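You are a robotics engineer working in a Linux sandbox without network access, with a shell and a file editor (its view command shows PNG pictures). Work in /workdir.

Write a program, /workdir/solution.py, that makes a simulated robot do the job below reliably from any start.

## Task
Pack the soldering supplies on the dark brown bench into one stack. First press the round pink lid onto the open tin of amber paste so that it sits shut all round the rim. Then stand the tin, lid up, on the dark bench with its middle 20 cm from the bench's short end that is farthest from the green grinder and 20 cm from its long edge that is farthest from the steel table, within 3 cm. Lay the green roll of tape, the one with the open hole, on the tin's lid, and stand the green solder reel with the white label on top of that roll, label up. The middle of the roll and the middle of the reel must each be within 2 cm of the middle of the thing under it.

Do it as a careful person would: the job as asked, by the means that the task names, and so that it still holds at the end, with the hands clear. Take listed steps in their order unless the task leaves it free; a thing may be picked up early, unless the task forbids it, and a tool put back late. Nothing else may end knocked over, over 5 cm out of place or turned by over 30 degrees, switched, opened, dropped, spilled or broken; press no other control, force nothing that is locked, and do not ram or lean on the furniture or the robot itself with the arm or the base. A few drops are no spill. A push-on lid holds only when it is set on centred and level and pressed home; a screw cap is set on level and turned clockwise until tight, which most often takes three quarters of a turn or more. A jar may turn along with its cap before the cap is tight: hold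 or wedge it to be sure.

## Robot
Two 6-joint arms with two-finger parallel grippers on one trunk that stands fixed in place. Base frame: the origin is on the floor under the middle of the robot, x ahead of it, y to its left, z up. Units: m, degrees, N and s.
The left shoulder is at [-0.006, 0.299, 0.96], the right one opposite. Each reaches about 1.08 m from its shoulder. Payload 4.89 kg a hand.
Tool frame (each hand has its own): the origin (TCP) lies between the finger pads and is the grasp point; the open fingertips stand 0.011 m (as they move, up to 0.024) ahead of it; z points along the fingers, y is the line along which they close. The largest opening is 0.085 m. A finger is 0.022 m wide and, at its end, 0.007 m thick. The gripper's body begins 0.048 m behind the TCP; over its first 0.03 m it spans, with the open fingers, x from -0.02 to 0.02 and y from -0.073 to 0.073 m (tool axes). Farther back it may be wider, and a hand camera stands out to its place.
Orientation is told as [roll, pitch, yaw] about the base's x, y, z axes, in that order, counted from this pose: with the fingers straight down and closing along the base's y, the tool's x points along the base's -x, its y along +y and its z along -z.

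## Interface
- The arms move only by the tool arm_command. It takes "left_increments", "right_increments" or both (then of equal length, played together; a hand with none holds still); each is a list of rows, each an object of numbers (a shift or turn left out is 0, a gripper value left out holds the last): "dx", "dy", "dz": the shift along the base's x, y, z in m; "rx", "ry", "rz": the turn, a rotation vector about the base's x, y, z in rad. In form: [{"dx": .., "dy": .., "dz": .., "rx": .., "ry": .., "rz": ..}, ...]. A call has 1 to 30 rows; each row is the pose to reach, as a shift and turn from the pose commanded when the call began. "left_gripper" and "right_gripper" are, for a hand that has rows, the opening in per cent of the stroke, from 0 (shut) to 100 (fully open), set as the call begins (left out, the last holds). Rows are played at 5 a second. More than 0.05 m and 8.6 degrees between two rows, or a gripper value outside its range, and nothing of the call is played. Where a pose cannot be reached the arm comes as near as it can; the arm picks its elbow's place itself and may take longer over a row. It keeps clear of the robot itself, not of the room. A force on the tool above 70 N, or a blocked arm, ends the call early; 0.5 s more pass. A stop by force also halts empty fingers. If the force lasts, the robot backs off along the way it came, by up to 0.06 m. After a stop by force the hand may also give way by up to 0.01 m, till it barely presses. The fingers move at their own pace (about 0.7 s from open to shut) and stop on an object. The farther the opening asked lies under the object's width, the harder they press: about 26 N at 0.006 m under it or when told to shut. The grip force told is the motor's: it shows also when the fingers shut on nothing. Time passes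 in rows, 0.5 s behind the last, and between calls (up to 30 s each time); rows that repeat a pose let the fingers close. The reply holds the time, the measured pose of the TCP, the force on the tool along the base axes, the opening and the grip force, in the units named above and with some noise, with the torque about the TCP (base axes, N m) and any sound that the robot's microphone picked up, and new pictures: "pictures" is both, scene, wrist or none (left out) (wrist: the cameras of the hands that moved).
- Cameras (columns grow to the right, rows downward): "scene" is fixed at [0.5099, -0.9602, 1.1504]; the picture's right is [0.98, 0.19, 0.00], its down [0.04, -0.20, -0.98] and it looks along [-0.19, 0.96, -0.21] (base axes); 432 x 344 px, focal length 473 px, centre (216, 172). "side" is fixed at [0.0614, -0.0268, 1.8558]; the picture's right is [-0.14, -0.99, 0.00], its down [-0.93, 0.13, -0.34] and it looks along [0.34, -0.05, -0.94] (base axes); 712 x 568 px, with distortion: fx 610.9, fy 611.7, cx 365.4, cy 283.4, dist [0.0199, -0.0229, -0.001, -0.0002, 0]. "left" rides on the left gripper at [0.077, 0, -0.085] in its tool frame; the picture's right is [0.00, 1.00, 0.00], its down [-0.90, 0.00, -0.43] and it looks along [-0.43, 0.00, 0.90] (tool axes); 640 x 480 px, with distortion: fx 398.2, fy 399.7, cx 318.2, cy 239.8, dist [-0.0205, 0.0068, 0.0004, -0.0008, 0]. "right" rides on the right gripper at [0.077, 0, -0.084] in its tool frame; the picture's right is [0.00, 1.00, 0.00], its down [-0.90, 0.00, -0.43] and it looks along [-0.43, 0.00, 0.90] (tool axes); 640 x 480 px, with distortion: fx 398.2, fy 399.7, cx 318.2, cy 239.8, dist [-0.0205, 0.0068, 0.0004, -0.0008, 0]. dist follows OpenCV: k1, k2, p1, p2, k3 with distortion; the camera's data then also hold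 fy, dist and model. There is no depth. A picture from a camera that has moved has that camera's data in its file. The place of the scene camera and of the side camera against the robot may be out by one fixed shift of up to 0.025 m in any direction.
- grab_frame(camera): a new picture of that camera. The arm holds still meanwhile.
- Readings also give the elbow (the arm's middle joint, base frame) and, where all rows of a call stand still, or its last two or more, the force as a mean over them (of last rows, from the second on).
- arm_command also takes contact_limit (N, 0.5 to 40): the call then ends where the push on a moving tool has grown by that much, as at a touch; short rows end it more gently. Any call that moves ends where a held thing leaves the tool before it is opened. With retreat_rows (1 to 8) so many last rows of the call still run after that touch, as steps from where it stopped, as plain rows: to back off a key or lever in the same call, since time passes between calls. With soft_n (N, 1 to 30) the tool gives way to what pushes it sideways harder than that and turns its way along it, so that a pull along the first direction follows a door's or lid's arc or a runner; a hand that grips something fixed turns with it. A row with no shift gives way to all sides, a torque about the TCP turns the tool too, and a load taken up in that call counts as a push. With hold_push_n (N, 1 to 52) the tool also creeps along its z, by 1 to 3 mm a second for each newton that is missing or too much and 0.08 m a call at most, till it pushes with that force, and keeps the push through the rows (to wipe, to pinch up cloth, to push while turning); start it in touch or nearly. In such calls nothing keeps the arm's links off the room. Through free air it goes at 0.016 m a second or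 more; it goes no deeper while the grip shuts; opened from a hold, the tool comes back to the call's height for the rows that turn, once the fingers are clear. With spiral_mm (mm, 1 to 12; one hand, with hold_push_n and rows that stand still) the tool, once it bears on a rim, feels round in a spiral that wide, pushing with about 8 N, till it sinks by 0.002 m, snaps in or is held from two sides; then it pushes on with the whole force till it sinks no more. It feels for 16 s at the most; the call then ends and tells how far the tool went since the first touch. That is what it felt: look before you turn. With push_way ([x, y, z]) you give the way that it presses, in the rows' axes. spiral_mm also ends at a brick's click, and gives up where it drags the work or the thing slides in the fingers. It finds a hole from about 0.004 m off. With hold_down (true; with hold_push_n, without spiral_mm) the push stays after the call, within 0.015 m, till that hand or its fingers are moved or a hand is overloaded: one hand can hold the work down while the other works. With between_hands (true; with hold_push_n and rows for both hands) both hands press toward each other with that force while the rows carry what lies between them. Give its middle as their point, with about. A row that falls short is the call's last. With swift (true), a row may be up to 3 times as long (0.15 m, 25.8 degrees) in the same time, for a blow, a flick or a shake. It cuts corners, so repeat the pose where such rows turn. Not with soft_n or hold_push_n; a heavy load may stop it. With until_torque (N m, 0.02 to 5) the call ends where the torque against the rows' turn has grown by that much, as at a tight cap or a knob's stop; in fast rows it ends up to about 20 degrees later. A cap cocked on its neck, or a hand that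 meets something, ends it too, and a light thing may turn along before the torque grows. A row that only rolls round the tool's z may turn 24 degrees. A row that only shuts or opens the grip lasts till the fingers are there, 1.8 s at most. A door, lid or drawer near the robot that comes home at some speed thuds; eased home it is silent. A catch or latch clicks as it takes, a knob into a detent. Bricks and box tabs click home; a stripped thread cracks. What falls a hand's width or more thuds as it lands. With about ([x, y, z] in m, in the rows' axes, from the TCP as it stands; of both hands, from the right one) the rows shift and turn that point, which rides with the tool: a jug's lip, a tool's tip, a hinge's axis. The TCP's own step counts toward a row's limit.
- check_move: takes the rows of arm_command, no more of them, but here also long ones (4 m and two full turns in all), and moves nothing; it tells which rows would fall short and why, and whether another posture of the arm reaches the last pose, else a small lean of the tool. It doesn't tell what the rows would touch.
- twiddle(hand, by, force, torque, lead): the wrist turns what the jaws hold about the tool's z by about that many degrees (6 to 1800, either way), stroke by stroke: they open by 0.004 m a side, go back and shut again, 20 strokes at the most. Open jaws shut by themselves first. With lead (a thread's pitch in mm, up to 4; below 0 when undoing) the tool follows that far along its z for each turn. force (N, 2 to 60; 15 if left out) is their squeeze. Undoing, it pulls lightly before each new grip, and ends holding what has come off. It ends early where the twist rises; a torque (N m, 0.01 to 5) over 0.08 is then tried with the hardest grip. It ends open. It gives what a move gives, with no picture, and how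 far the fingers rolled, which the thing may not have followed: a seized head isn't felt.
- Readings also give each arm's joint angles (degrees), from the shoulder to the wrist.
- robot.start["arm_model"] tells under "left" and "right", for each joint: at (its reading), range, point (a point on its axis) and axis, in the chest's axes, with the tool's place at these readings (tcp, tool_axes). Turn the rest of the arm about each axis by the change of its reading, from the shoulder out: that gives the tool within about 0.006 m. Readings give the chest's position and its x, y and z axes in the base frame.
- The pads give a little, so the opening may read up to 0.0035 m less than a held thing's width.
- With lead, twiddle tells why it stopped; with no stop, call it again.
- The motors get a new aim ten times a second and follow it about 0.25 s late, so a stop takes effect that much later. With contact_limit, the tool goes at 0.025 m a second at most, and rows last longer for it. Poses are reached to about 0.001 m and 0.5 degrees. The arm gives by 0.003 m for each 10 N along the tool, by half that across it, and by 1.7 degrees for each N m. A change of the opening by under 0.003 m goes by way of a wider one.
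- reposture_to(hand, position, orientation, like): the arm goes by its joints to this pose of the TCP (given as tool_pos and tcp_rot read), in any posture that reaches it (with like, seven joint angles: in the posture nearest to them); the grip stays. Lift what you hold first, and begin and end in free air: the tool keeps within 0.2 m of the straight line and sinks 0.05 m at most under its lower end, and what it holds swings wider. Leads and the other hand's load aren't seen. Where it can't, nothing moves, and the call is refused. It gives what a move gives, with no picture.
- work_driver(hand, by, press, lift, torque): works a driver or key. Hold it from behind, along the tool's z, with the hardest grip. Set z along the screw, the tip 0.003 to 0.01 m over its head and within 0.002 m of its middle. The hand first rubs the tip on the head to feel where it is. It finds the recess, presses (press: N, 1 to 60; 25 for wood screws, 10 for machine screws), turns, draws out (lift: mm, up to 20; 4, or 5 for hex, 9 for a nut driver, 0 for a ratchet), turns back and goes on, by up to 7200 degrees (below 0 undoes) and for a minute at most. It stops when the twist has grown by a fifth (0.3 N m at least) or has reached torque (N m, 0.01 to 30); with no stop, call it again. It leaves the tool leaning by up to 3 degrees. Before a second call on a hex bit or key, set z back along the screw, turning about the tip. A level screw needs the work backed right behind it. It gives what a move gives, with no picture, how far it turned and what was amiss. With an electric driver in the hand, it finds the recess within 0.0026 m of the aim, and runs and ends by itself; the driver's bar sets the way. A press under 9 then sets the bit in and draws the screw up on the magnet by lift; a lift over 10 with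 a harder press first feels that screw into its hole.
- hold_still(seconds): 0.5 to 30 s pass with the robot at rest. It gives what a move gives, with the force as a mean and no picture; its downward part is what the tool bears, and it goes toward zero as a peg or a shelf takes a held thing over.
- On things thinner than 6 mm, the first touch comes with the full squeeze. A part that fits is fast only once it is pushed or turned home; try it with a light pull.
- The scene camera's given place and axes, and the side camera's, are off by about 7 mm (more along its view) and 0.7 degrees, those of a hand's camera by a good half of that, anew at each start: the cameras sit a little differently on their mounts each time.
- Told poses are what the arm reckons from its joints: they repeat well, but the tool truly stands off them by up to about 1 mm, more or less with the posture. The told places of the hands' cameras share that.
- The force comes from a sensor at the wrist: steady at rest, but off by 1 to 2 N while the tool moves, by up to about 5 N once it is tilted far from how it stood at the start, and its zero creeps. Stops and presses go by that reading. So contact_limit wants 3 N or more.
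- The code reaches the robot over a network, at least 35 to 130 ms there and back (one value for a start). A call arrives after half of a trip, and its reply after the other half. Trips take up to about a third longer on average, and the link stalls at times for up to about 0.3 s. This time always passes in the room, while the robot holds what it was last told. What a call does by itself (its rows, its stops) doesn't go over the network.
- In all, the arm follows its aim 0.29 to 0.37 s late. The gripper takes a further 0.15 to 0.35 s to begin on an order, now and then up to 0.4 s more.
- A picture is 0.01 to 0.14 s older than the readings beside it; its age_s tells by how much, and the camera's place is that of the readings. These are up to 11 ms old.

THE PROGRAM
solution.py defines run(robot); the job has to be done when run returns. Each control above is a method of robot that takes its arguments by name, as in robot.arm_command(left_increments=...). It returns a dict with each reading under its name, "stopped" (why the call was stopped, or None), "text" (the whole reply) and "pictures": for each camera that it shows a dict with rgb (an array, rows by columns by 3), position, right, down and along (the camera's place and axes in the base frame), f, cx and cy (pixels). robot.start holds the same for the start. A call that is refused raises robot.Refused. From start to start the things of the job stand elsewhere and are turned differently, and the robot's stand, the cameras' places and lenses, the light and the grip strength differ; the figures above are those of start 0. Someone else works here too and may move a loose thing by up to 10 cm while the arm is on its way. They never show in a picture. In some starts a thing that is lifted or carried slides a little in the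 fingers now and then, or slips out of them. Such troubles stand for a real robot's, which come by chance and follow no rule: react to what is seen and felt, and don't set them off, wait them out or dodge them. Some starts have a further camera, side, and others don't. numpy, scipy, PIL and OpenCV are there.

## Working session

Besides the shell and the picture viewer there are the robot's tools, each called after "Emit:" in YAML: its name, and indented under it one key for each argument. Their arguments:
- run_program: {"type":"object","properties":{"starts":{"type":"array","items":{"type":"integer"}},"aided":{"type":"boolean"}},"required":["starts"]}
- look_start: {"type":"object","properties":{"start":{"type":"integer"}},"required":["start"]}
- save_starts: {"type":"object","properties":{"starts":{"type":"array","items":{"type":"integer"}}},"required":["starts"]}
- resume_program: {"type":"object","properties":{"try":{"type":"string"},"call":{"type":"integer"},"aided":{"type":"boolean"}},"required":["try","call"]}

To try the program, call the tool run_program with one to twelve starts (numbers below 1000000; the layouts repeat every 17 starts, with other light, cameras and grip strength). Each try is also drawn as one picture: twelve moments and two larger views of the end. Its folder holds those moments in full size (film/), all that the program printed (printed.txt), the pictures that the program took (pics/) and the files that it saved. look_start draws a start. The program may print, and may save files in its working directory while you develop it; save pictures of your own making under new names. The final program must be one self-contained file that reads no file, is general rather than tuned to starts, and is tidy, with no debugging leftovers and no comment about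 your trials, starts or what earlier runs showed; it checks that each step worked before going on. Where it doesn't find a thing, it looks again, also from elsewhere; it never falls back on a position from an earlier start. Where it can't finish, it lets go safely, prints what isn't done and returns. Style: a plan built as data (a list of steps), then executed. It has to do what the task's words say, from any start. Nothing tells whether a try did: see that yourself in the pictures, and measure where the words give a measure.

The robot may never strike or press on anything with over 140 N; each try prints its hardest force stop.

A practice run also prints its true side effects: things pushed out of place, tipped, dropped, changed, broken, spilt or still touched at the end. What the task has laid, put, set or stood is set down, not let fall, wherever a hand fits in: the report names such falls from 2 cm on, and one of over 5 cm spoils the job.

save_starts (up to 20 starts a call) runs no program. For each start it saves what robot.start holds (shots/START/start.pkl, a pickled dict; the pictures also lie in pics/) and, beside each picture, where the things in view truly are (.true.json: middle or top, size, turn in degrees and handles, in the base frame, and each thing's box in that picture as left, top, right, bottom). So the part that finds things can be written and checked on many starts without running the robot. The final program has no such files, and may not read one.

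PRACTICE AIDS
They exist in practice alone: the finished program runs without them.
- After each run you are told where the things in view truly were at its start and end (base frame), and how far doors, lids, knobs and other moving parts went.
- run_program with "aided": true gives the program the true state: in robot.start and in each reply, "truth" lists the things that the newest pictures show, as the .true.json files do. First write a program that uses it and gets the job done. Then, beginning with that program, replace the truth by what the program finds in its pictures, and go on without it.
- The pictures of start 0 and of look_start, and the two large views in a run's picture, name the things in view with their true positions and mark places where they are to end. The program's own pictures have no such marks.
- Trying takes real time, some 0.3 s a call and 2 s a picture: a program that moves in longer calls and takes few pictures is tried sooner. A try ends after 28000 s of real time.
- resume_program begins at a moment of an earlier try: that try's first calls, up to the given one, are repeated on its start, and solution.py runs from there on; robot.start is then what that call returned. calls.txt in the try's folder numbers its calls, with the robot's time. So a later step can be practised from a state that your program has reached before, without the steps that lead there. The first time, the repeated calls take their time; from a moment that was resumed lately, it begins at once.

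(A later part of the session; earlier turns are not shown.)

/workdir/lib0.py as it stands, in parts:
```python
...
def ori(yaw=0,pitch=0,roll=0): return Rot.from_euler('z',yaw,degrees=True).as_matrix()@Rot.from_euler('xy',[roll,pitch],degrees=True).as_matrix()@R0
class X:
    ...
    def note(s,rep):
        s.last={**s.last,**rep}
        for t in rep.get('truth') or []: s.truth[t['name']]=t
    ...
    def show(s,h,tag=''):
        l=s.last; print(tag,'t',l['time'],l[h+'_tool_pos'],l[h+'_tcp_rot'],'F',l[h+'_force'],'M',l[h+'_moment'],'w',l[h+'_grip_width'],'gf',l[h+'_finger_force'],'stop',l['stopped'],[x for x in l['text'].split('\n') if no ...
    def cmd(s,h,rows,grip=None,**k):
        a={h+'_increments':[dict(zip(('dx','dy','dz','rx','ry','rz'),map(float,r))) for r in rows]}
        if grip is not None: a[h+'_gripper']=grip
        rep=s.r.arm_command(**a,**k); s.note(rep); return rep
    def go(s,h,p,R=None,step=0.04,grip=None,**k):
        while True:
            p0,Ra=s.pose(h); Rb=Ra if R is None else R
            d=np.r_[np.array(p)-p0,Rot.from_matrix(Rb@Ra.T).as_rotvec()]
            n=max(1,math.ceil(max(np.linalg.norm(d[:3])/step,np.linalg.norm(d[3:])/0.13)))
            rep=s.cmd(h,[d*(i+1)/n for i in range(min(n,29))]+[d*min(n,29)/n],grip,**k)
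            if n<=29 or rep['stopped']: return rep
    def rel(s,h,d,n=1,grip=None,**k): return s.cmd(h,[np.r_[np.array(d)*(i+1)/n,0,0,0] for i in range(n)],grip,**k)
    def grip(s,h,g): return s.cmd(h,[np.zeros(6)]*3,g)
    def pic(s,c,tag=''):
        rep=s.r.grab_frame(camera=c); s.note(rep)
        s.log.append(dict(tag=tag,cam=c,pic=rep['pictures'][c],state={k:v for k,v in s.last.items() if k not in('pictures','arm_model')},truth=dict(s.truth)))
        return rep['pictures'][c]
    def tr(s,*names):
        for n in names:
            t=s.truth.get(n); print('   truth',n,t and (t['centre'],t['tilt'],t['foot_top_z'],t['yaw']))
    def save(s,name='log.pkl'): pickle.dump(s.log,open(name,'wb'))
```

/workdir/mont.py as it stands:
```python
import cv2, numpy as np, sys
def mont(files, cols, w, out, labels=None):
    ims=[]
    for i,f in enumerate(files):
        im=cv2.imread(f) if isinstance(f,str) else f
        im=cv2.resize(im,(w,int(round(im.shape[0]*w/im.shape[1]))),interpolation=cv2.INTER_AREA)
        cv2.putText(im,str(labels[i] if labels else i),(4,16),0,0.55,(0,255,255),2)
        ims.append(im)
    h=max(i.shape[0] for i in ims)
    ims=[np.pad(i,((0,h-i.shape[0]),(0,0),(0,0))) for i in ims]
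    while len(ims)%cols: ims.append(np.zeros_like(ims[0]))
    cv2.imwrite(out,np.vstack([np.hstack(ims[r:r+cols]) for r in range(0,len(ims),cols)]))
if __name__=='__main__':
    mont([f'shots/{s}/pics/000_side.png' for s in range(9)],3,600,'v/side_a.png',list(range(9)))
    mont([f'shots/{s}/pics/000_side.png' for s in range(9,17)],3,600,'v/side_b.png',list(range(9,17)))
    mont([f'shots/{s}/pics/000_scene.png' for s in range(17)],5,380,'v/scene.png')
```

```bash
cd /workdir; ls . runs/002_start0 runs/002_start0/pics; head -c 4500 runs/002_start0/printed.txt; cat runs/002_start0/calls.txt | cut -c1-200 | head -30; python3 -c "
from mont import *
import glob
f=sorted(glob.glob('runs/002_start0/pics/*right.png')); print(f)
mont(f[-10:],3,640,'v/a.png')"
```

```text
.:
e1.py
lib0.py
mont.py
pics
runs
shots
solution.py
start0
summ.py
v

runs/002_start0:
calls.txt
film
film.png
log.pkl
pics
printed.txt
solution.py

runs/002_start0/pics:
000_left.json
000_left.png
000_right.json
000_right.png
000_scene.json
000_scene.png
000_side.json
000_side.png
004_right.json
004_right.png
006_right.json
006_right.png
009_right.json
009_right.png
011_right.json
011_right.png
013_right.json
013_right.png
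016_right.json
016_right.png
018_right.json
018_right.png
020_right.json
020_right.png
024_right.json
024_right.png
027_right.json
027_right.png
park t 3.7 [0.4502, 0.5496, 1.2502] [-0.1, 0.0, 0.0] F [-0.4, -0.9, -0.4] M [0.13, -0.07, -0.02] w 0.0851 gf 0.1 stop None ["left joints allow a turn about the tool's z of: [130.0, -210.0]"]
time: 3.7
left_tool_pos: [0.4502, 0.5496, 1.2502]
left_tcp_rot: [-0.1, 0.0, 0.0]
left_force: [-0.4, -0.9, -0.4]
left_moment: [0.13, -0.07, -0.02]
left_grip_width: 0.0851
left_finger_force: 0.1
left_joint angles: [-37.4, -11.6, 0.0, 84.4, 72.7, 89.9, -37.4]
left_elbow: [-0.0041, 0.363, 1.3759]
right_tool_pos: [0.6212, -0.4392, 1.1488]
right_tcp_rot: [0.0, 0.0, -0.1]
right_force: [-0.2, -0.2, 0.9]
right_moment: [0.03, -0.02, -0.01]
right_grip_width: 0.0851
right_finger_force: 0.1
right_joint angles: [-15.8, 7.2, 0.0, 81.4, 88.6, 90.0, -15.7]
right_elbow: [0.113, -0.4283, 1.382]
left joints allow a turn about the tool's z of: [130.0, -210.0]
chest position: [-0.0, 0.0001, 0.96]
chest axes: [[1.0, 0.0, 0.0], [0.0, 1.0, 0.0001], [0.0, -0.0001, 1.0]]
survey t 6.7 [0.42, -0.1505, 1.2995] [-0.1, 24.7, 0.2] F [-0.9, -1.0, -0.3] M [0.08, -0.11, -0.06] w 0.0851 gf 0.0 stop None ["right joints allow a turn about the tool's z of: [160.0, -190.0]"]
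{'position': array([ 0.386 , -0.1517,  1.4091]), 'right': array([-3.3e-03,  1.0e+00, -9.0e-04]), 'down': array([0.9999, 0.0033, 0.0119]), 'along': array([ 1.190e-02, -8.000e-04, -9.999e-01]), 'f': 398.2, 'cx': 318.2, 'cy': 239.8, 'fy': 399.7, 'dist': array([-0.0205,  0.0068,  0.0004, -0.0008,  0.    ]), 'model': 'radial', 'age_s': 0.037}
['stopped', 'text', 'time', 'left_tool_pos', 'left_tcp_rot', 'left_force', 'left_moment', 'left_grip_width', 'left_finger_force', 'left_joint angles', 'left_elbow', 'right_tool_pos', 'right_tcp_rot', 'right_force', 'right_moment', 'right_grip_width', 'right_finger_force', 'right_joint angles', 'right_elbow', 'chest position', 'chest axes', 'truth', 'pictures', 'arm_model', "left joints allow a turn about the tool's z of", "right joints allow a turn about the tool's z of", 'taken']
survey2 t 8.9 [0.4193, 0.0641, 1.2984] [0.2, 25.2, -0.1] F [-1.4, -0.2, 0.5] M [0.0, -0.19, 0.04] w 0.0851 gf 0.0 stop None ['right hand out of reach, approached as far as the arm can: row 7 (row 7: joint 3 at its end (1 is at the shoulder); short by 0.037 m and 0.0 degrees)', "right joints allow a turn about the tool's z of: [140.0, -200.0]"]
lid 0 1.0 t 11.9 [0.3, -0.0305, 1.001] [0.2, 0.0, 0.0] F [0.3, -0.2, 0.3] M [0.03, 0.04, 0.0] w 0.0851 gf 0.0 stop None ["right joints allow a turn about the tool's z of: [130.0, -210.0]"]
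[41.2, -3.9, 0.0, 115.1, 111.3, 89.8, 41.3]
lid -80 1.0 t 15.1 [0.2999, -0.0298, 0.9996] [0.1, -0.1, -80.1] F [0.5, -0.2, 0.7] M [0.05, 0.06, 0.01] w 0.0851 gf 0.0 stop None ["right joints allow a turn about the tool's z of: [50.0, -290.0]"]
[41.5, -3.7, 0.0, 115.0, 111.4, 90.1, 121.5]
lid -80 0.92 t 16.5 [0.2997, -0.0303, 0.9203] [-0.3, 0.0, -80.0] F [0.3, -0.8, 0.7] M [0.13, 0.06, -0.01] w 0.0851 gf 0.0 stop None ["right joints allow a turn about the tool's z of: [50.0, -290.0]"]
[41.3, 2.1, 0.0, 122.4, 124.2, 89.8, 121.3]
lid 80 0.92 t 21.9 [0.3001, -0.0294, 0.9198] [0.1, 0.2, 80.1] F [-0.2, -0.2, 0.4] M [0.04, -0.02, -0.02] w 0.0851 gf 0.0 stop None ["right joints allow a turn about the tool's z of: [210.0, -130.0]"]
[41.4, 2.3, 0.0, 122.3, 124.3, 90.0, -38.6]
lid 80 1.0 t 23.5 [0.3004, -0.0303, 0.9996] [0.0, 0.0, 80.0] F [0.7, -0.6, -0.7] M [0.1, 0.1, -0.03] w 0.0851 gf 0.1 stop None ["right joints allow a turn about the tool's z of: [210.0, -130.0]"]
[41.3, -3.7, 0.0, 115.0, 111.3, 90.0, -38.7]
lid 0 0.92 t 26.7 [0.2998, -0.0304, 0.9209] [-0.1, 0.0, -0.2] F [0.7, -0.7, 0.5] M [0.1, 0.11, 0.01] w 0.0851 gf 0.1 stop None ["right joints allow a turn about the tool's z of: [130.0, -210.0]"]
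[41.4, 2.0, 0.0, 122.4, 124.3, 90.0, 41.6]
low t 29.2 [0.3003, -0.03, 0.8651] [-0.2, -0.3, -0.1] F [-0.1, -1.1, 0.4] M [0.14, 0.0, 0.03] w 0.0851 gf 0.2 stop None ["right joints allow a turn about the tool's z of: [130.0, -210.0]"]
touch t 33.4 [0.3, -0.03, 0.8509] [-0.1, -0.2, -0.1] F [-0.2, -0.6, 1.0] M [0.06, -0.03, 0.01] w 0.0851 gf 0.2 stop stopped in row 18 (right hand): the force on the tool changed by as much as was asked; the commanded pose now lies on the row's line, as far along as the tool got ["right joints allow a turn about the tool's z of: [130.0, -210.0]", "stopped in row 18 (right hand): the force on the tool changed by as much as was asked; the commanded pose now lies on the row's line, as far along as the tool got"]
   truth flux tin lid ([0.3, -0.03, 0.8421 3.7 s arm_command
2 6.7 s arm_command
3 6.7 s grab_frame
4 8.9 s arm_command
5 8.9 s grab_frame
6 11.9 s arm_command
7 11.9 s grab_frame
8 15.1 s arm_command
9 15.1 s grab_frame
10 16.5 s arm_command
11 16.5 s grab_frame
12 21.9 s arm_command
13 21.9 s grab_frame
14 23.5 s arm_command
15 23.6 s grab_frame
16 26.7 s arm_command
17 26.8 s grab_frame
18 28.1 s arm_command
19 29.2 s arm_command
20 29.3 s grab_frame
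21 33.4 s arm_command
22 33.5 s grab_frame
23 34.5 s hold_still
['runs/002_start0/pics/000_right.png', 'runs/002_start0/pics/004_right.png', 'runs/002_start0/pics/006_right.png', 'runs/002_start0/pics/009_right.png', 'runs/002_start0/pics/011_right.png', 'runs/002_start0/pics/013_right.png', 'runs/002_start0/pics/016_right.png', 'runs/002_start0/pics/018_right.png', 'runs/002_start0/pics/020_right.png', 'runs/002_start0/pics/024_right.png', 'runs/002_start0/pics/027_right.png']
```

View /workdir/v/a.png

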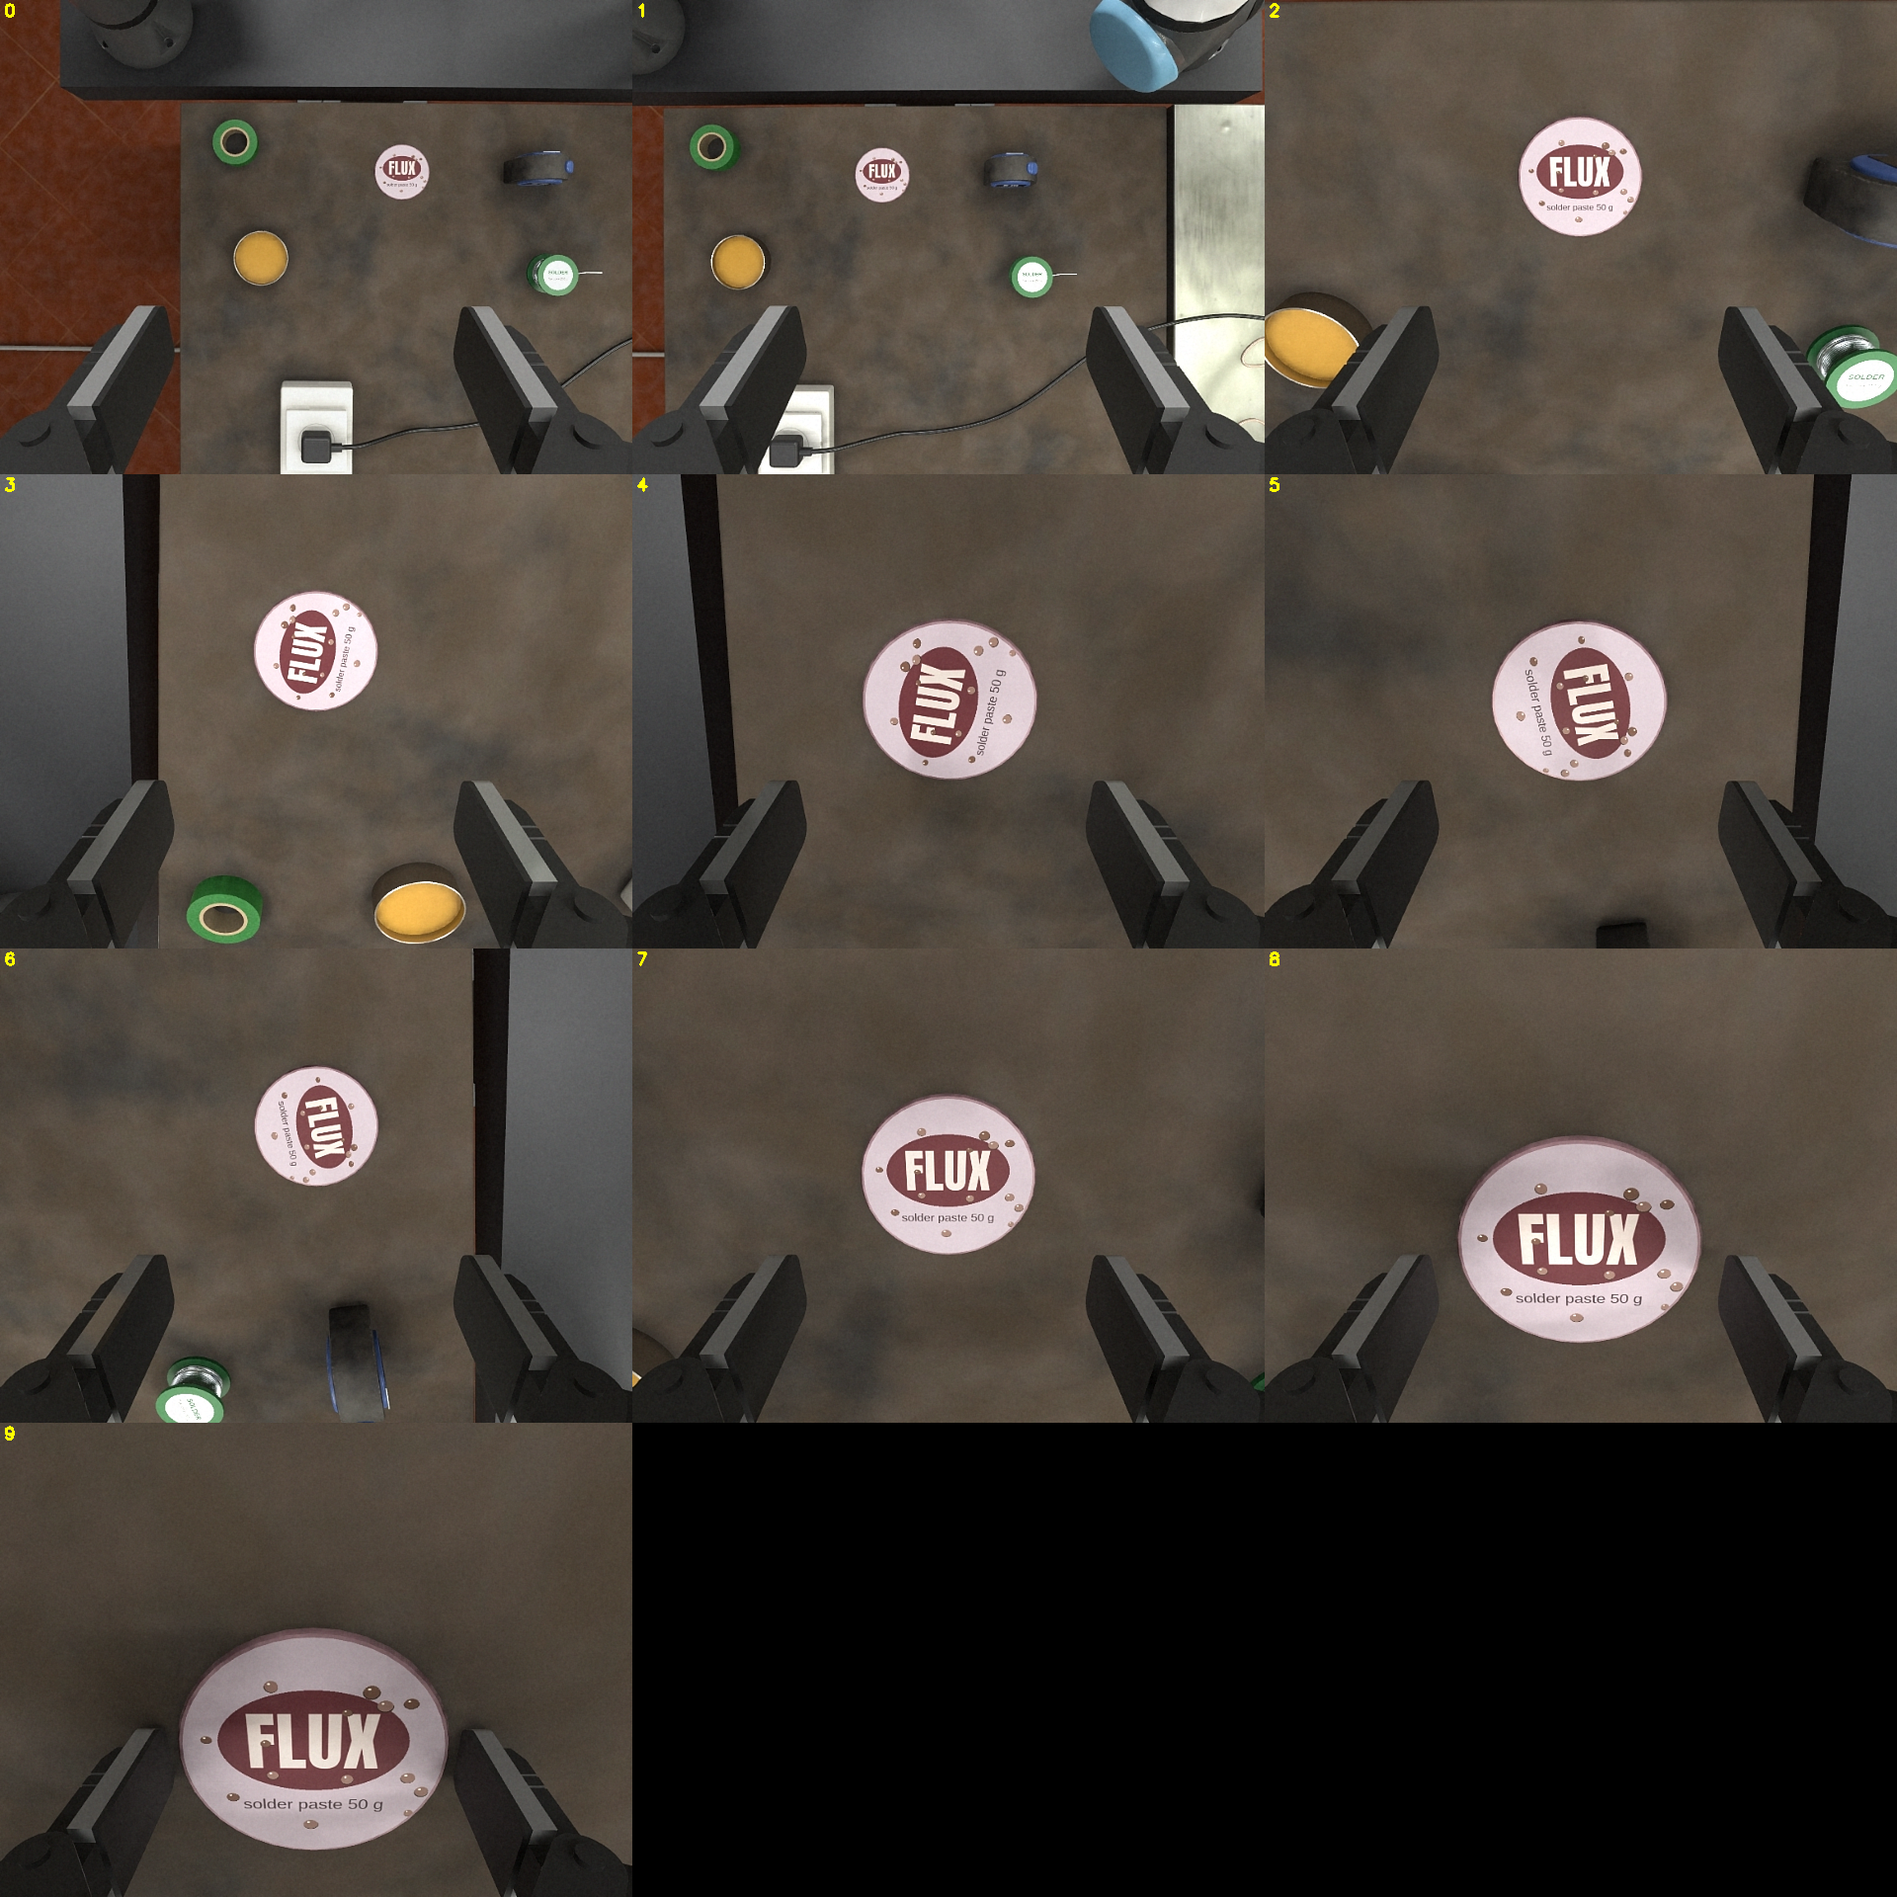

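```bash
cd /workdir; sed -i "s/if not x.startswith(('left_','right_','time','chest'))/if not x.startswith(('left','right_','right j','time','chest','stopped'))/" lib0.py; cat > e2.py <<'E'
def run(robot):
    x=X(robot); h='right'
    x.rel(h,[0,0,0.003]); x.show(h,'up')
    x.grip(h,0); x.show(h,'grip'); x.note(robot.hold_still(seconds=0.5)); x.show(h,'still'); x.pic(h,'grip'); x.tr('flux tin lid')
    x.rel(h,[0,0,0.08],4); x.show(h,'lift'); x.pic(h,'lift'); x.tr('flux tin lid')
    tin=np.array([0.423,-0.229,0.85])
    x.go(h,[tin[0]+0.07,tin[1],0.93],ori(0)); x.show(h,'look'); x.pic(h,'look'); x.tr('flux tin lid','flux tin')
    x.go(h,[tin[0],tin[1],0.89],ori(0)); x.go(h,[tin[0],tin[1],0.88],ori(0)); x.show(h,'above'); x.pic(h,'above'); x.tr('flux tin lid','flux tin')
    x.rel(h,[0,0,-0.02],20,contact_limit=3); x.show(h,'touch'); x.pic(h,'touch'); x.tr('flux tin lid','flux tin')
    for i in range(10):
        x.cmd(h,[[0,0,-0.001,0,0,0]]*3); x.show(h,'push'); x.pic(h,'push'); x.tr('flux tin lid')
    x.pic('scene')
    x.save()
E
cat lib0.py e2.py > solution.py
```

```text
(no output)
```

Emit:
resume_program:
  try: "002_start0"
  call: 23
  aided: true

```text
start 0: the program ran to its end; ended at 62 s after 34 calls; force stops 0; side effects: flux tin/cap is still touched; picture: runs/003_start0/film.png
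truly, at the start (base frame, m): flux tin middle [0.423, -0.229, 0.85], turned 147.0 degrees; side bench top [0.4, -0.02, 0.84], turned 90.0 degrees; insulating tape middle [0.262, -0.266, 0.849], turned 57.0 degrees; flux tin lid middle [0.3, -0.03, 0.842], turned 90.0 degrees; solder reel middle [0.443, 0.195, 0.856], turned 90.0 degrees; tape measure middle [0.3, 0.15, 0.873], turned 90.0 degrees; power supply cord middle [0.587, 0.227, 0.852]; power supply plug middle [0.67, -0.15, 0.88], turned -180.0 degrees; soldering station plug middle [0.81, -0.15, 0.88], turned 180.0 degrees
truly, at the end (base frame, m): flux tin middle [0.424, -0.229, 0.85], turned 147.0 degrees; side bench top [0.4, -0.02, 0.84], turned 90.0 degrees; insulating tape middle [0.262, -0.266, 0.849], turned 57.0 degrees; flux tin lid middle [0.424, -0.229, 0.862], turned 90.0 degrees; solder reel middle [0.443, 0.195, 0.856], turned 90.0 degrees; power supply plug middle [0.67, -0.15, 0.88], turned -180.0 degrees; soldering station plug middle [0.81, -0.15, 0.88], turned 180.0 degrees; tape measure middle [0.3, 0.15, 0.873], turned 90.0 degrees; power supply middle [0.534, 0.685, 0.872], turned 90.0 degrees
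, 90.0)
   truth flux tin ([0.423, -0.229, 0.85], 0, [0.84, 0.86], 147.0)
touch t 47.8 [0.4229, -0.2289, 0.8754] [-0.1, -0.2, -0.1] F [0.7, -0.2, 1.0] M [0.03, 0.09, 0.02] w 0.0794 gf 25.6 stop stopped in row 8 (right hand): the force on the tool changed by as much as was asked; the commanded pose now lies on the row's line, as far along as the tool got []
   truth flux tin lid ([0.423, -0.229, 0.863], 0, [0.861, 0.865], 90.0)
   truth flux tin ([0.423, -0.229, 0.85], 0, [0.84, 0.86], 147.0)
push t 49.2 [0.4229, -0.2288, 0.8753] [0.0, -0.2, -0.1] F [-0.1, -0.2, 2.8] M [0.05, 0.04, 0.02] w 0.0794 gf 26.1 stop None []
   truth flux tin lid ([0.423, -0.229, 0.863], 0, [0.861, 0.865], 90.0)
push t 50.6 [0.4231, -0.2288, 0.8752] [-0.1, -0.3, -0.1] F [-0.7, -0.8, 5.4] M [0.12, 0.02, 0.02] w 0.0794 gf 25.8 stop None []
   truth flux tin lid ([0.423, -0.229, 0.863], 0, [0.861, 0.865], 90.0)
push t 52.0 [0.4234, -0.2287, 0.8751] [0.0, -0.3, -0.1] F [-1.3, -1.4, 7.8] M [0.19, 0.0, 0.02] w 0.0794 gf 26.0 stop None []
   truth flux tin lid ([0.423, -0.229, 0.863], 0, [0.861, 0.865], 90.0)
push t 53.4 [0.4234, -0.2286, 0.875] [0.0, -0.4, -0.1] F [-0.1, -1.5, 9.9] M [0.2, 0.01, 0.02] w 0.0794 gf 25.9 stop None []
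   truth flux tin lid ([0.423, -0.229, 0.863], 0, [0.861, 0.865], 90.0)
push t 54.8 [0.4235, -0.2289, 0.8751] [0.0, -0.5, -0.1] F [-0.9, 0.5, 12.7] M [0.17, 0.02, 0.01] w 0.0794 gf 25.5 stop None []
   truth flux tin lid ([0.424, -0.229, 0.863], 0, [0.861, 0.865], 90.0)
push t 56.2 [0.4231, -0.2288, 0.8741] [-0.1, -0.5, -0.1] F [-1.0, -1.0, 13.1] M [0.09, 0.16, 0.02] w 0.0794 gf 25.3 stop None ['heard: snap']
   truth flux tin lid ([0.423, -0.229, 0.862], 0, [0.86, 0.864], 90.0)
push t 57.6 [0.4232, -0.2288, 0.8741] [-0.1, -0.5, -0.1] F [-1.0, -0.9, 16.0] M [0.08, 0.14, 0.01] w 0.0794 gf 25.7 stop None []
   truth flux tin lid ([0.423, -0.229, 0.862], 0, [0.86, 0.864], 90.0)
push t 59.0 [0.4234, -0.2289, 0.8733] [-0.1, -0.6, -0.1] F [-1.2, -0.7, 15.6] M [0.04, 0.09, -0.02] w 0.0794 gf 25.3 stop None []
   truth flux tin lid ([0.424, -0.229, 0.862], 0, [0.86, 0.864], 90.0)
push t 60.4 [0.424, -0.2289, 0.8726] [-0.1, -0.6, -0.1] F [-1.4, -0.9, 16.7] M [0.08, 0.03, -0.01] w 0.0794 gf 25.7 stop None []
   truth flux tin lid ([0.424, -0.229, 0.862], 0, [0.86, 0.864], 90.0)
push t 61.8 [0.424, -0.229, 0.8717] [-0.1, -0.6, -0.1] F [-1.0, -0.8, 17.1] M [0.05, 0.1, 0.0] w 0.0794 gf 26.1 stop None []
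   truth flux tin lid ([0.424, -0.229, 0.862], 0, [0.86, 0.864], 90.0)
```

```bash
cd /workdir; head -c 2500 runs/003_start0/printed.txt; cat runs/003_start0/calls.txt | tail -36 | tr '\n' ';'; python3 -c "
from mont import *
import pickle
L=pickle.load(open('runs/003_start0/log.pkl','rb'))
L=[L[i] for i in (0,1,2,3,4,9,10,14,15)]
mont([l['pic']['rgb'][:,:,::-1].copy() for l in L],3,640,'v/a.png',[l['tag'] for l in L])"
```

```text
up t 35.5 [0.3001, -0.0301, 0.8541] [-0.2, -0.3, -0.1] F [0.0, -0.8, -0.2] M [0.13, -0.02, 0.01] w 0.0851 gf 0.1 stop None []
grip t 37.8 [0.3, -0.03, 0.8544] [-0.2, -0.1, -0.1] F [0.2, -0.2, 1.1] M [0.06, 0.02, 0.01] w 0.0794 gf 25.7 stop None []
still t 38.9 [0.3, -0.03, 0.8544] [-0.2, -0.1, -0.1] F [0.4, -0.2, 0.9] M [0.06, 0.04, 0.0] w 0.0794 gf 25.7 stop None []
   truth flux tin lid ([0.3, -0.03, 0.842], 0, [0.84, 0.844], 90.0)
lift t 40.5 [0.2997, -0.0302, 0.9339] [-0.2, -0.1, -0.1] F [0.5, 0.0, 1.0] M [0.01, 0.06, -0.02] w 0.0794 gf 25.7 stop None []
   truth flux tin lid ([0.3, -0.03, 0.922], 0, [0.92, 0.924], 90.0)
look t 42.9 [0.4933, -0.2291, 0.9301] [-0.2, -0.1, -0.1] F [0.1, -0.2, 0.8] M [0.03, 0.02, 0.02] w 0.0794 gf 25.3 stop None []
   truth flux tin lid ([0.493, -0.229, 0.918], 0, [0.916, 0.92], 90.0)
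   truth flux tin ([0.423, -0.229, 0.85], 0, [0.84, 0.86], 147.0)
above t 45.6 [0.4228, -0.2289, 0.8799] [-0.1, -0.3, -0.1] F [0.2, -0.6, 0.3] M [0.09, 0.07, -0.01] w 0.0794 gf 26.1 stop None []
   truth flux tin lid ([0.423, -0.229, 0.868], 0, [0.866, 0.87], 90.0)
   truth flux tin ([0.423, -0.229, 0.85], 0, [0.84, 0.86], 147.0)
touch t 47.8 [0.4229, -0.2289, 0.8754] [-0.1, -0.2, -0.1] F [0.7, -0.2, 1.0] M [0.03, 0.09, 0.02] w 0.0794 gf 25.6 stop stopped in row 8 (right hand): the force on the tool changed by as much as was asked; the commanded pose now lies on the row's line, as far along as the tool got []
   truth flux tin lid ([0.423, -0.229, 0.863], 0, [0.861, 0.865], 90.0)
   truth flux tin ([0.423, -0.229, 0.85], 0, [0.84, 0.86], 147.0)
push t 49.2 [0.4229, -0.2288, 0.8753] [0.0, -0.2, -0.1] F [-0.1, -0.2, 2.8] M [0.05, 0.04, 0.02] w 0.0794 gf 26.1 stop None []
   truth flux tin lid ([0.423, -0.229, 0.863], 0, [0.861, 0.865], 90.0)
push t 50.6 [0.4231, -0.2288, 0.8752] [-0.1, -0.3, -0.1] F [-0.7, -0.8, 5.4] M [0.12, 0.02, 0.02] w 0.0794 gf 25.8 stop None []
   truth flux tin lid ([0.423, -0.229, 0.863], 0, [0.861, 0.865], 90.0)
push t 52.0 [0.4234, -0.2287, 0.8751] [0.0, -0.3, -0.1] F [-1.3, -1.4, 7.8] M [0.19, 0.0, 0.02] w 0.0794 gf 26.0 stop None []
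   truth flux tin lid ([0.423, -0.229, 0.863], 0, [0.861, 0.865], 90.0)
push t 53.4 [0.4234, -0.2286, 0.875] [0.0, -0.4, -0.1] F [-0.1, -1.5, 9.9] M [0.2, 0.01, 0.02] w 0.0794 gf 25.9 stop None []
   truth flux tin lid ([0.423, -0.229, 0.863], 0, [0.861, 0.865], 90.0)
push t 54.8 [0.4235, -0.2289, 0.8751] [0.0, -0.5, -0.1] F [-0.9, 0.5, 12.7] M [0.17, 0.02, 0.01] w 0.0794 gf 25.5 stop N22 33.5 s grab_frame;23 34.5 s hold_still;24 35.5 s arm_command;25 37.8 s arm_command;26 38.9 s hold_still;27 39.0 s grab_frame;28 40.5 s arm_command;29 40.6 s grab_frame;30 42.9 s arm_command;31 43.0 s grab_frame;32 44.5 s arm_command;33 45.6 s arm_command;34 45.7 s grab_frame;35 47.8 s arm_command;36 47.9 s grab_frame;37 49.2 s arm_command;38 49.3 s grab_frame;39 50.6 s arm_command;40 50.7 s grab_frame;41 52.0 s arm_command;42 52.1 s grab_frame;43 53.4 s arm_command;44 53.5 s grab_frame;45 54.8 s arm_command;46 54.9 s grab_frame;47 56.2 s arm_command;48 56.3 s grab_frame;49 57.6 s arm_command;50 57.7 s grab_frame;51 59.0 s arm_command;52 59.0 s grab_frame;53 60.4 s arm_command;54 60.5 s grab_frame;55 61.8 s arm_command;56 61.9 s grab_frame;57 61.9 s grab_frame;
```

View /workdir/v/a.png

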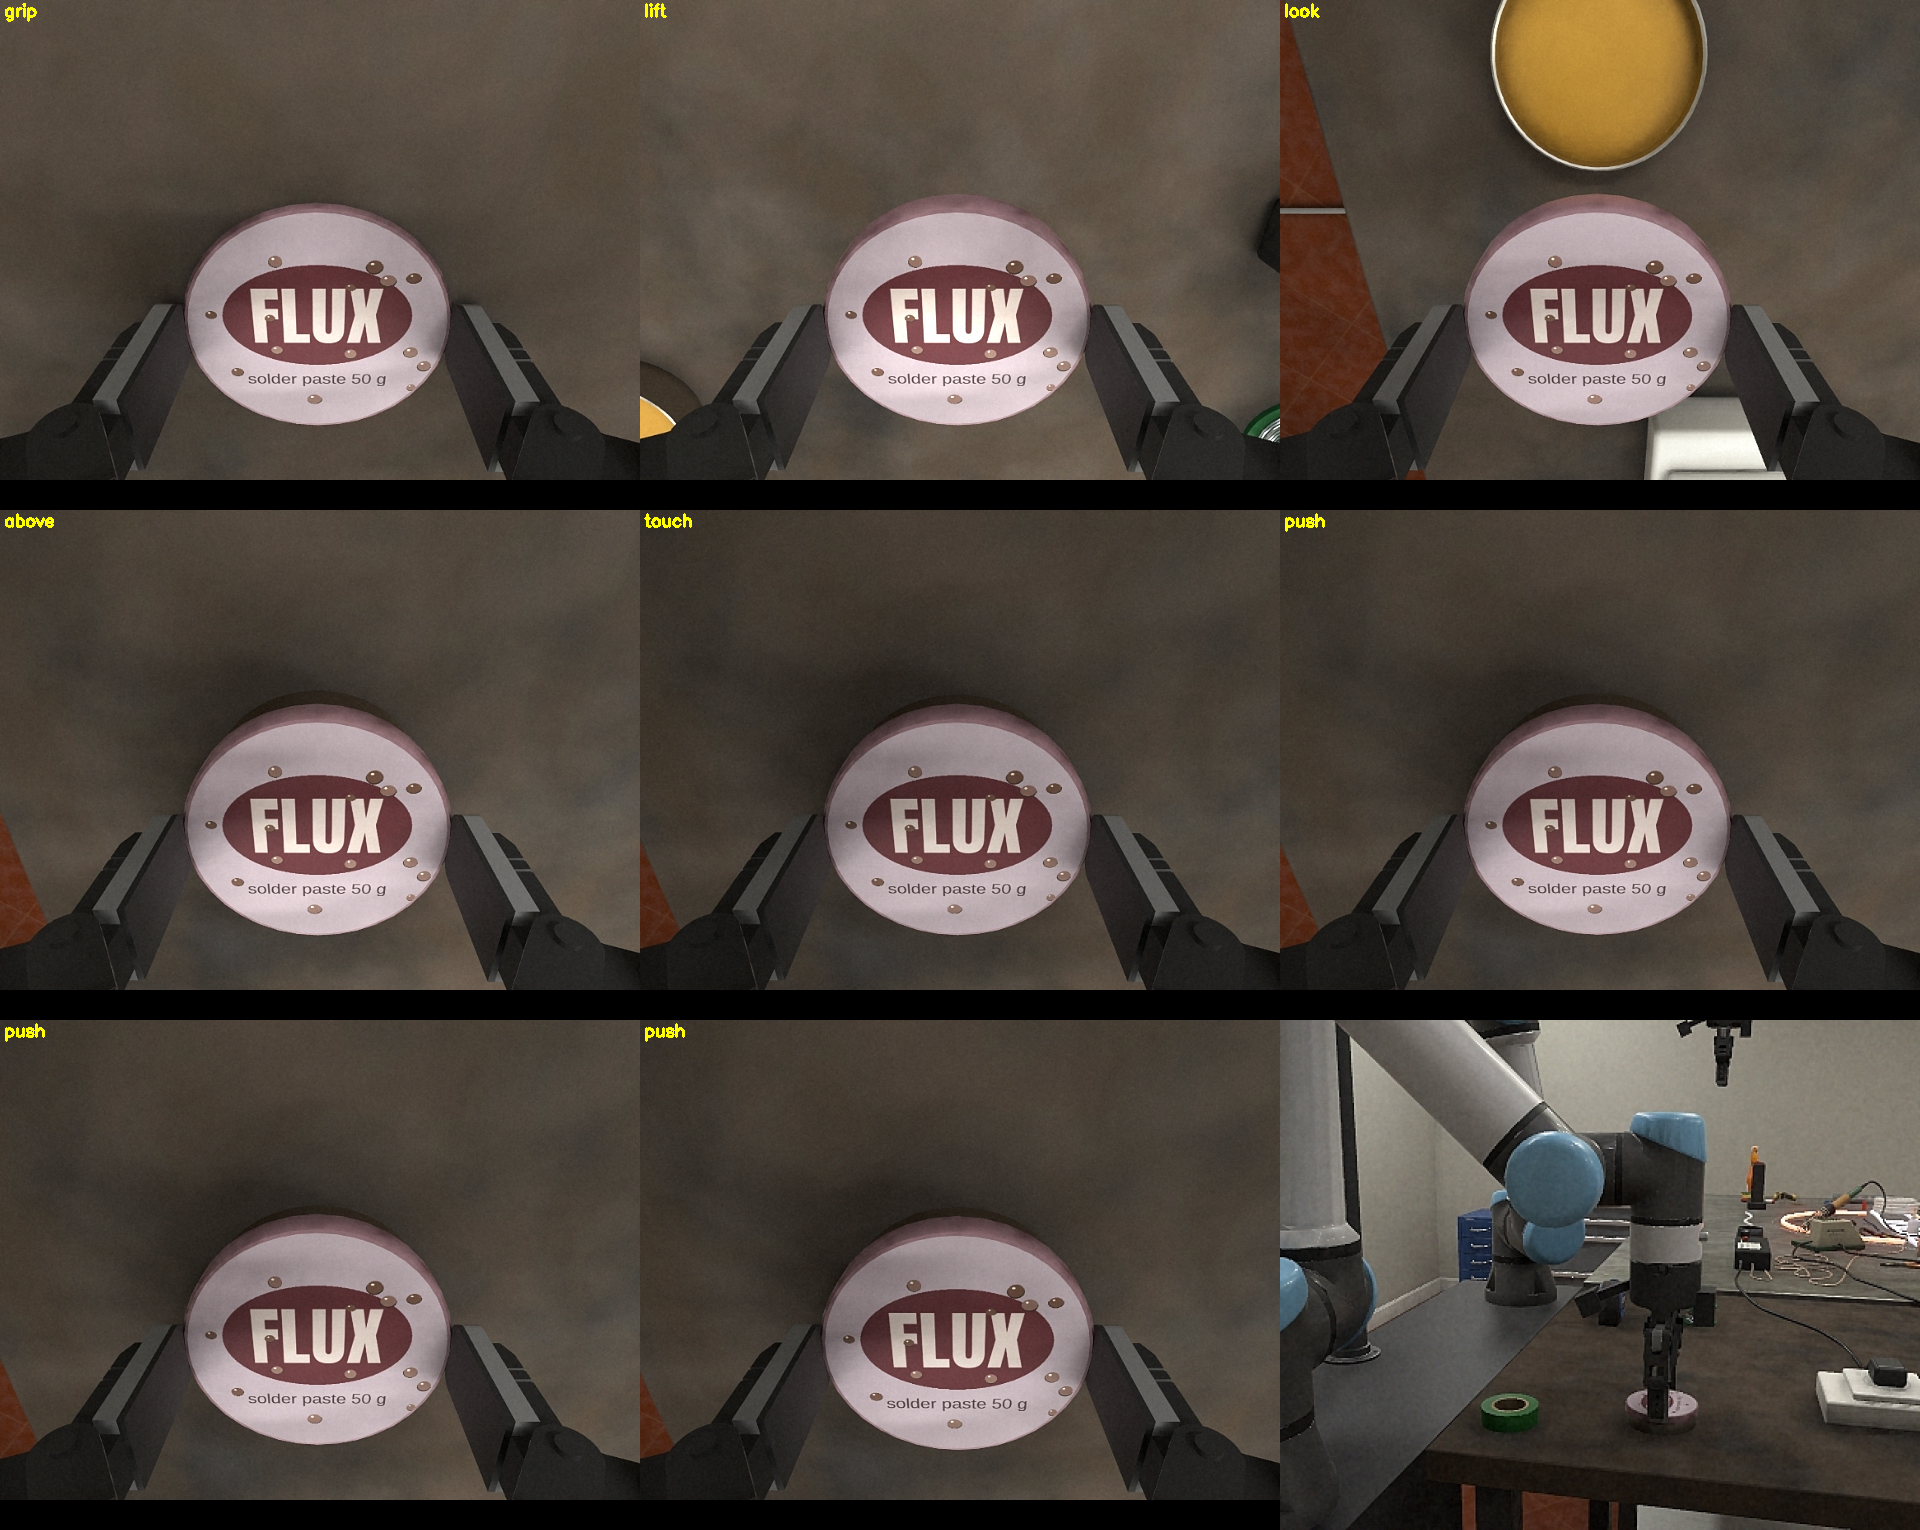

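```bash
cd /workdir; cat > e3.py <<'E'
def run(robot):
    x=X(robot); h='right'
    tin=np.array([0.423,-0.229,0.85])
    for off in (0.008,0.006,0.0045,0.003,0.002):
        print('OFFSET',off)
        c=tin+[off,0,0]
        x.go(h,[c[0],c[1],0.89],ori(0)); x.go(h,[c[0],c[1],0.879],ori(0))
        x.rel(h,[0,0,-0.01],10,contact_limit=3); x.show(h,'touch')
        x.grip(h,100); x.rel(h,[0,0,0.03],2); x.pic(h,f'laid{off}'); x.tr('flux tin lid','flux tin')
        x.grip(h,0); x.go(h,[c[0],c[1],0.895],ori(0))
        x.rel(h,[0,0,-0.015],15,contact_limit=3); x.show(h,'ftouch')
        rep=x.cmd(h,[[0]*6]*10,hold_push_n=35); x.show(h,'press'); x.pic(h,'pressed'); x.tr('flux tin lid','flux tin')
        snap='snap' in rep['text']
        x.go(h,[c[0],c[1],0.92],ori(0)); x.grip(h,100); x.pic(h,'after'); x.tr('flux tin lid','flux tin')
        if snap: break
        x.go(h,[c[0],c[1],0.8745],ori(0),step=0.01); x.grip(h,0); x.show(h,'regrip'); x.rel(h,[0,0,0.015],2); x.pic(h,'regrip'); x.tr('flux tin lid','flux tin')
    x.save()
E
cat lib0.py e3.py > solution.py
```

```text
(no output)
```

Emit:
resume_program:
  try: "003_start0"
  call: 31
  aided: true

```text
start 0: the program ran to its end; ended at 173 s after 90 calls; force stops 0; side effects: flux tin is still touched; picture: runs/004_start0/film.png
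truly, at the start (base frame, m): flux tin middle [0.423, -0.229, 0.85], turned 147.0 degrees; side bench top [0.4, -0.02, 0.84], turned 90.0 degrees; insulating tape middle [0.262, -0.266, 0.849], turned 57.0 degrees; flux tin lid middle [0.3, -0.03, 0.842], turned 90.0 degrees; solder reel middle [0.443, 0.195, 0.856], turned 90.0 degrees; tape measure middle [0.3, 0.15, 0.873], turned 90.0 degrees; power supply cord middle [0.587, 0.227, 0.852]; power supply plug middle [0.67, -0.15, 0.88], turned -180.0 degrees; soldering station plug middle [0.81, -0.15, 0.88], turned 180.0 degrees
truly, at the end (base frame, m): flux tin middle [0.426, -0.194, 0.862], turned 143.0 degrees; insulating tape middle [0.262, -0.266, 0.849], turned 57.0 degrees; flux tin lid middle [0.299, -0.03, 0.842], turned 91.0 degrees; solder reel middle [0.443, 0.195, 0.856], turned 90.0 degrees; power supply plug middle [0.67, -0.15, 0.88], turned -180.0 degrees; soldering station plug middle [0.81, -0.15, 0.88], turned 180.0 degrees; tape measure middle [0.3, 0.15, 0.873], turned 90.0 degrees; power supply switch middle [0.516, 0.727, 0.898], turned to 12.0 degrees (shut -12.0, open 12.0); power supply middle [0.534, 0.685, 0.872], turned 90.0 degrees; dimmer knob middle [0.518, 0.765, 0.902], turned to 270.0 degrees (shut 0.0, open 270.0)
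truly, parts that move: power supply switch turns from -12 (shut) to 12 (open) degrees: 12 at the start, 12 to 12 on the way, 12 at the end; dimmer knob turns from 0 (shut) to 270 (open) degrees: 270 at the start, 270 to 270 on the way, 270 at the end
e, as far along as the tool got []
   truth flux tin lid ([0.299, -0.03, 0.842], 0, [0.84, 0.844], 91.0)
   truth flux tin ([0.425, -0.194, 0.85], 0, [0.84, 0.86], 139.0)
ftouch t 136.8 [0.4258, -0.2294, 0.8839] [0.1, 0.0, 0.0] F [-0.2, -0.1, 0.7] M [0.03, -0.05, 0.0] w 0.0 gf 15.9 stop stopped in row 13 (right hand): the force on the tool changed by as much as was asked; the commanded pose now lies on the row's line, as far along as the tool got []
press t 139.5 [0.427, -0.2292, 0.8832] [0.0, -0.2, 0.1] F [-6.3, -2.9, 34.8] M [0.11, 0.14, 0.02] w 0.0 gf 16.1 stop None []
   truth flux tin lid ([0.299, -0.03, 0.842], 0, [0.84, 0.844], 91.0)
   truth flux tin ([0.426, -0.194, 0.85], 0, [0.84, 0.86], 139.0)
   truth flux tin lid ([0.299, -0.03, 0.842], 0, [0.84, 0.844], 91.0)
   truth flux tin ([0.426, -0.194, 0.85], 0, [0.84, 0.86], 139.0)
regrip t 146.9 [0.4268, -0.2292, 0.8773] [-0.2, 0.2, 0.0] F [-0.4, 0.6, 7.4] M [-0.1, -0.02, 0.01] w 0.0056 gf 24.1 stop None []
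   truth flux tin lid ([0.299, -0.03, 0.842], 0, [0.84, 0.844], 91.0)
   truth flux tin ([0.425, -0.194, 0.862], 0, [0.852, 0.872], 141.0)
OFFSET 0.002
touch t 151.8 [0.4248, -0.2286, 0.8773] [-0.4, 0.2, 0.0] F [0.2, 0.1, 0.7] M [-0.01, 0.03, -0.01] w 0.0056 gf 24.4 stop stopped in row 4 (right hand): the force on the tool changed by as much as was asked; the commanded pose now lies on the row's line, as far along as the tool got []
   truth flux tin lid ([0.299, -0.03, 0.842], 0, [0.84, 0.844], 91.0)
   truth flux tin ([0.424, -0.192, 0.85], 0, [0.84, 0.86], 141.0)
ftouch t 161.8 [0.4254, -0.2297, 0.8839] [0.2, -0.2, 0.0] F [0.7, -0.5, 1.3] M [0.08, 0.1, 0.0] w 0.0 gf 20.9 stop stopped in row 13 (right hand): the force on the tool changed by as much as was asked; the commanded pose now lies on the row's line, as far along as the tool got []
press t 164.5 [0.4261, -0.2295, 0.8833] [0.3, -0.5, 0.0] F [-4.7, -2.2, 35.2] M [0.05, 0.2, 0.01] w 0.0 gf 15.8 stop None []
   truth flux tin lid ([0.299, -0.03, 0.842], 0, [0.84, 0.844], 91.0)
   truth flux tin ([0.425, -0.192, 0.85], 1, [0.84, 0.861], 141.0)
   truth flux tin lid ([0.299, -0.03, 0.842], 0, [0.84, 0.844], 91.0)
   truth flux tin ([0.425, -0.192, 0.85], 0, [0.84, 0.86], 141.0)
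regrip t 172.1 [0.4252, -0.2285, 0.8773] [-0.1, -0.1, -0.1] F [0.1, -1.1, 8.6] M [0.16, 0.2, 0.03] w 0.0056 gf 24.3 stop None []
   truth flux tin lid ([0.299, -0.03, 0.842], 0, [0.84, 0.844], 91.0)
   truth flux tin ([0.426, -0.194, 0.862], 0, [0.852, 0.872], 143.0)
```

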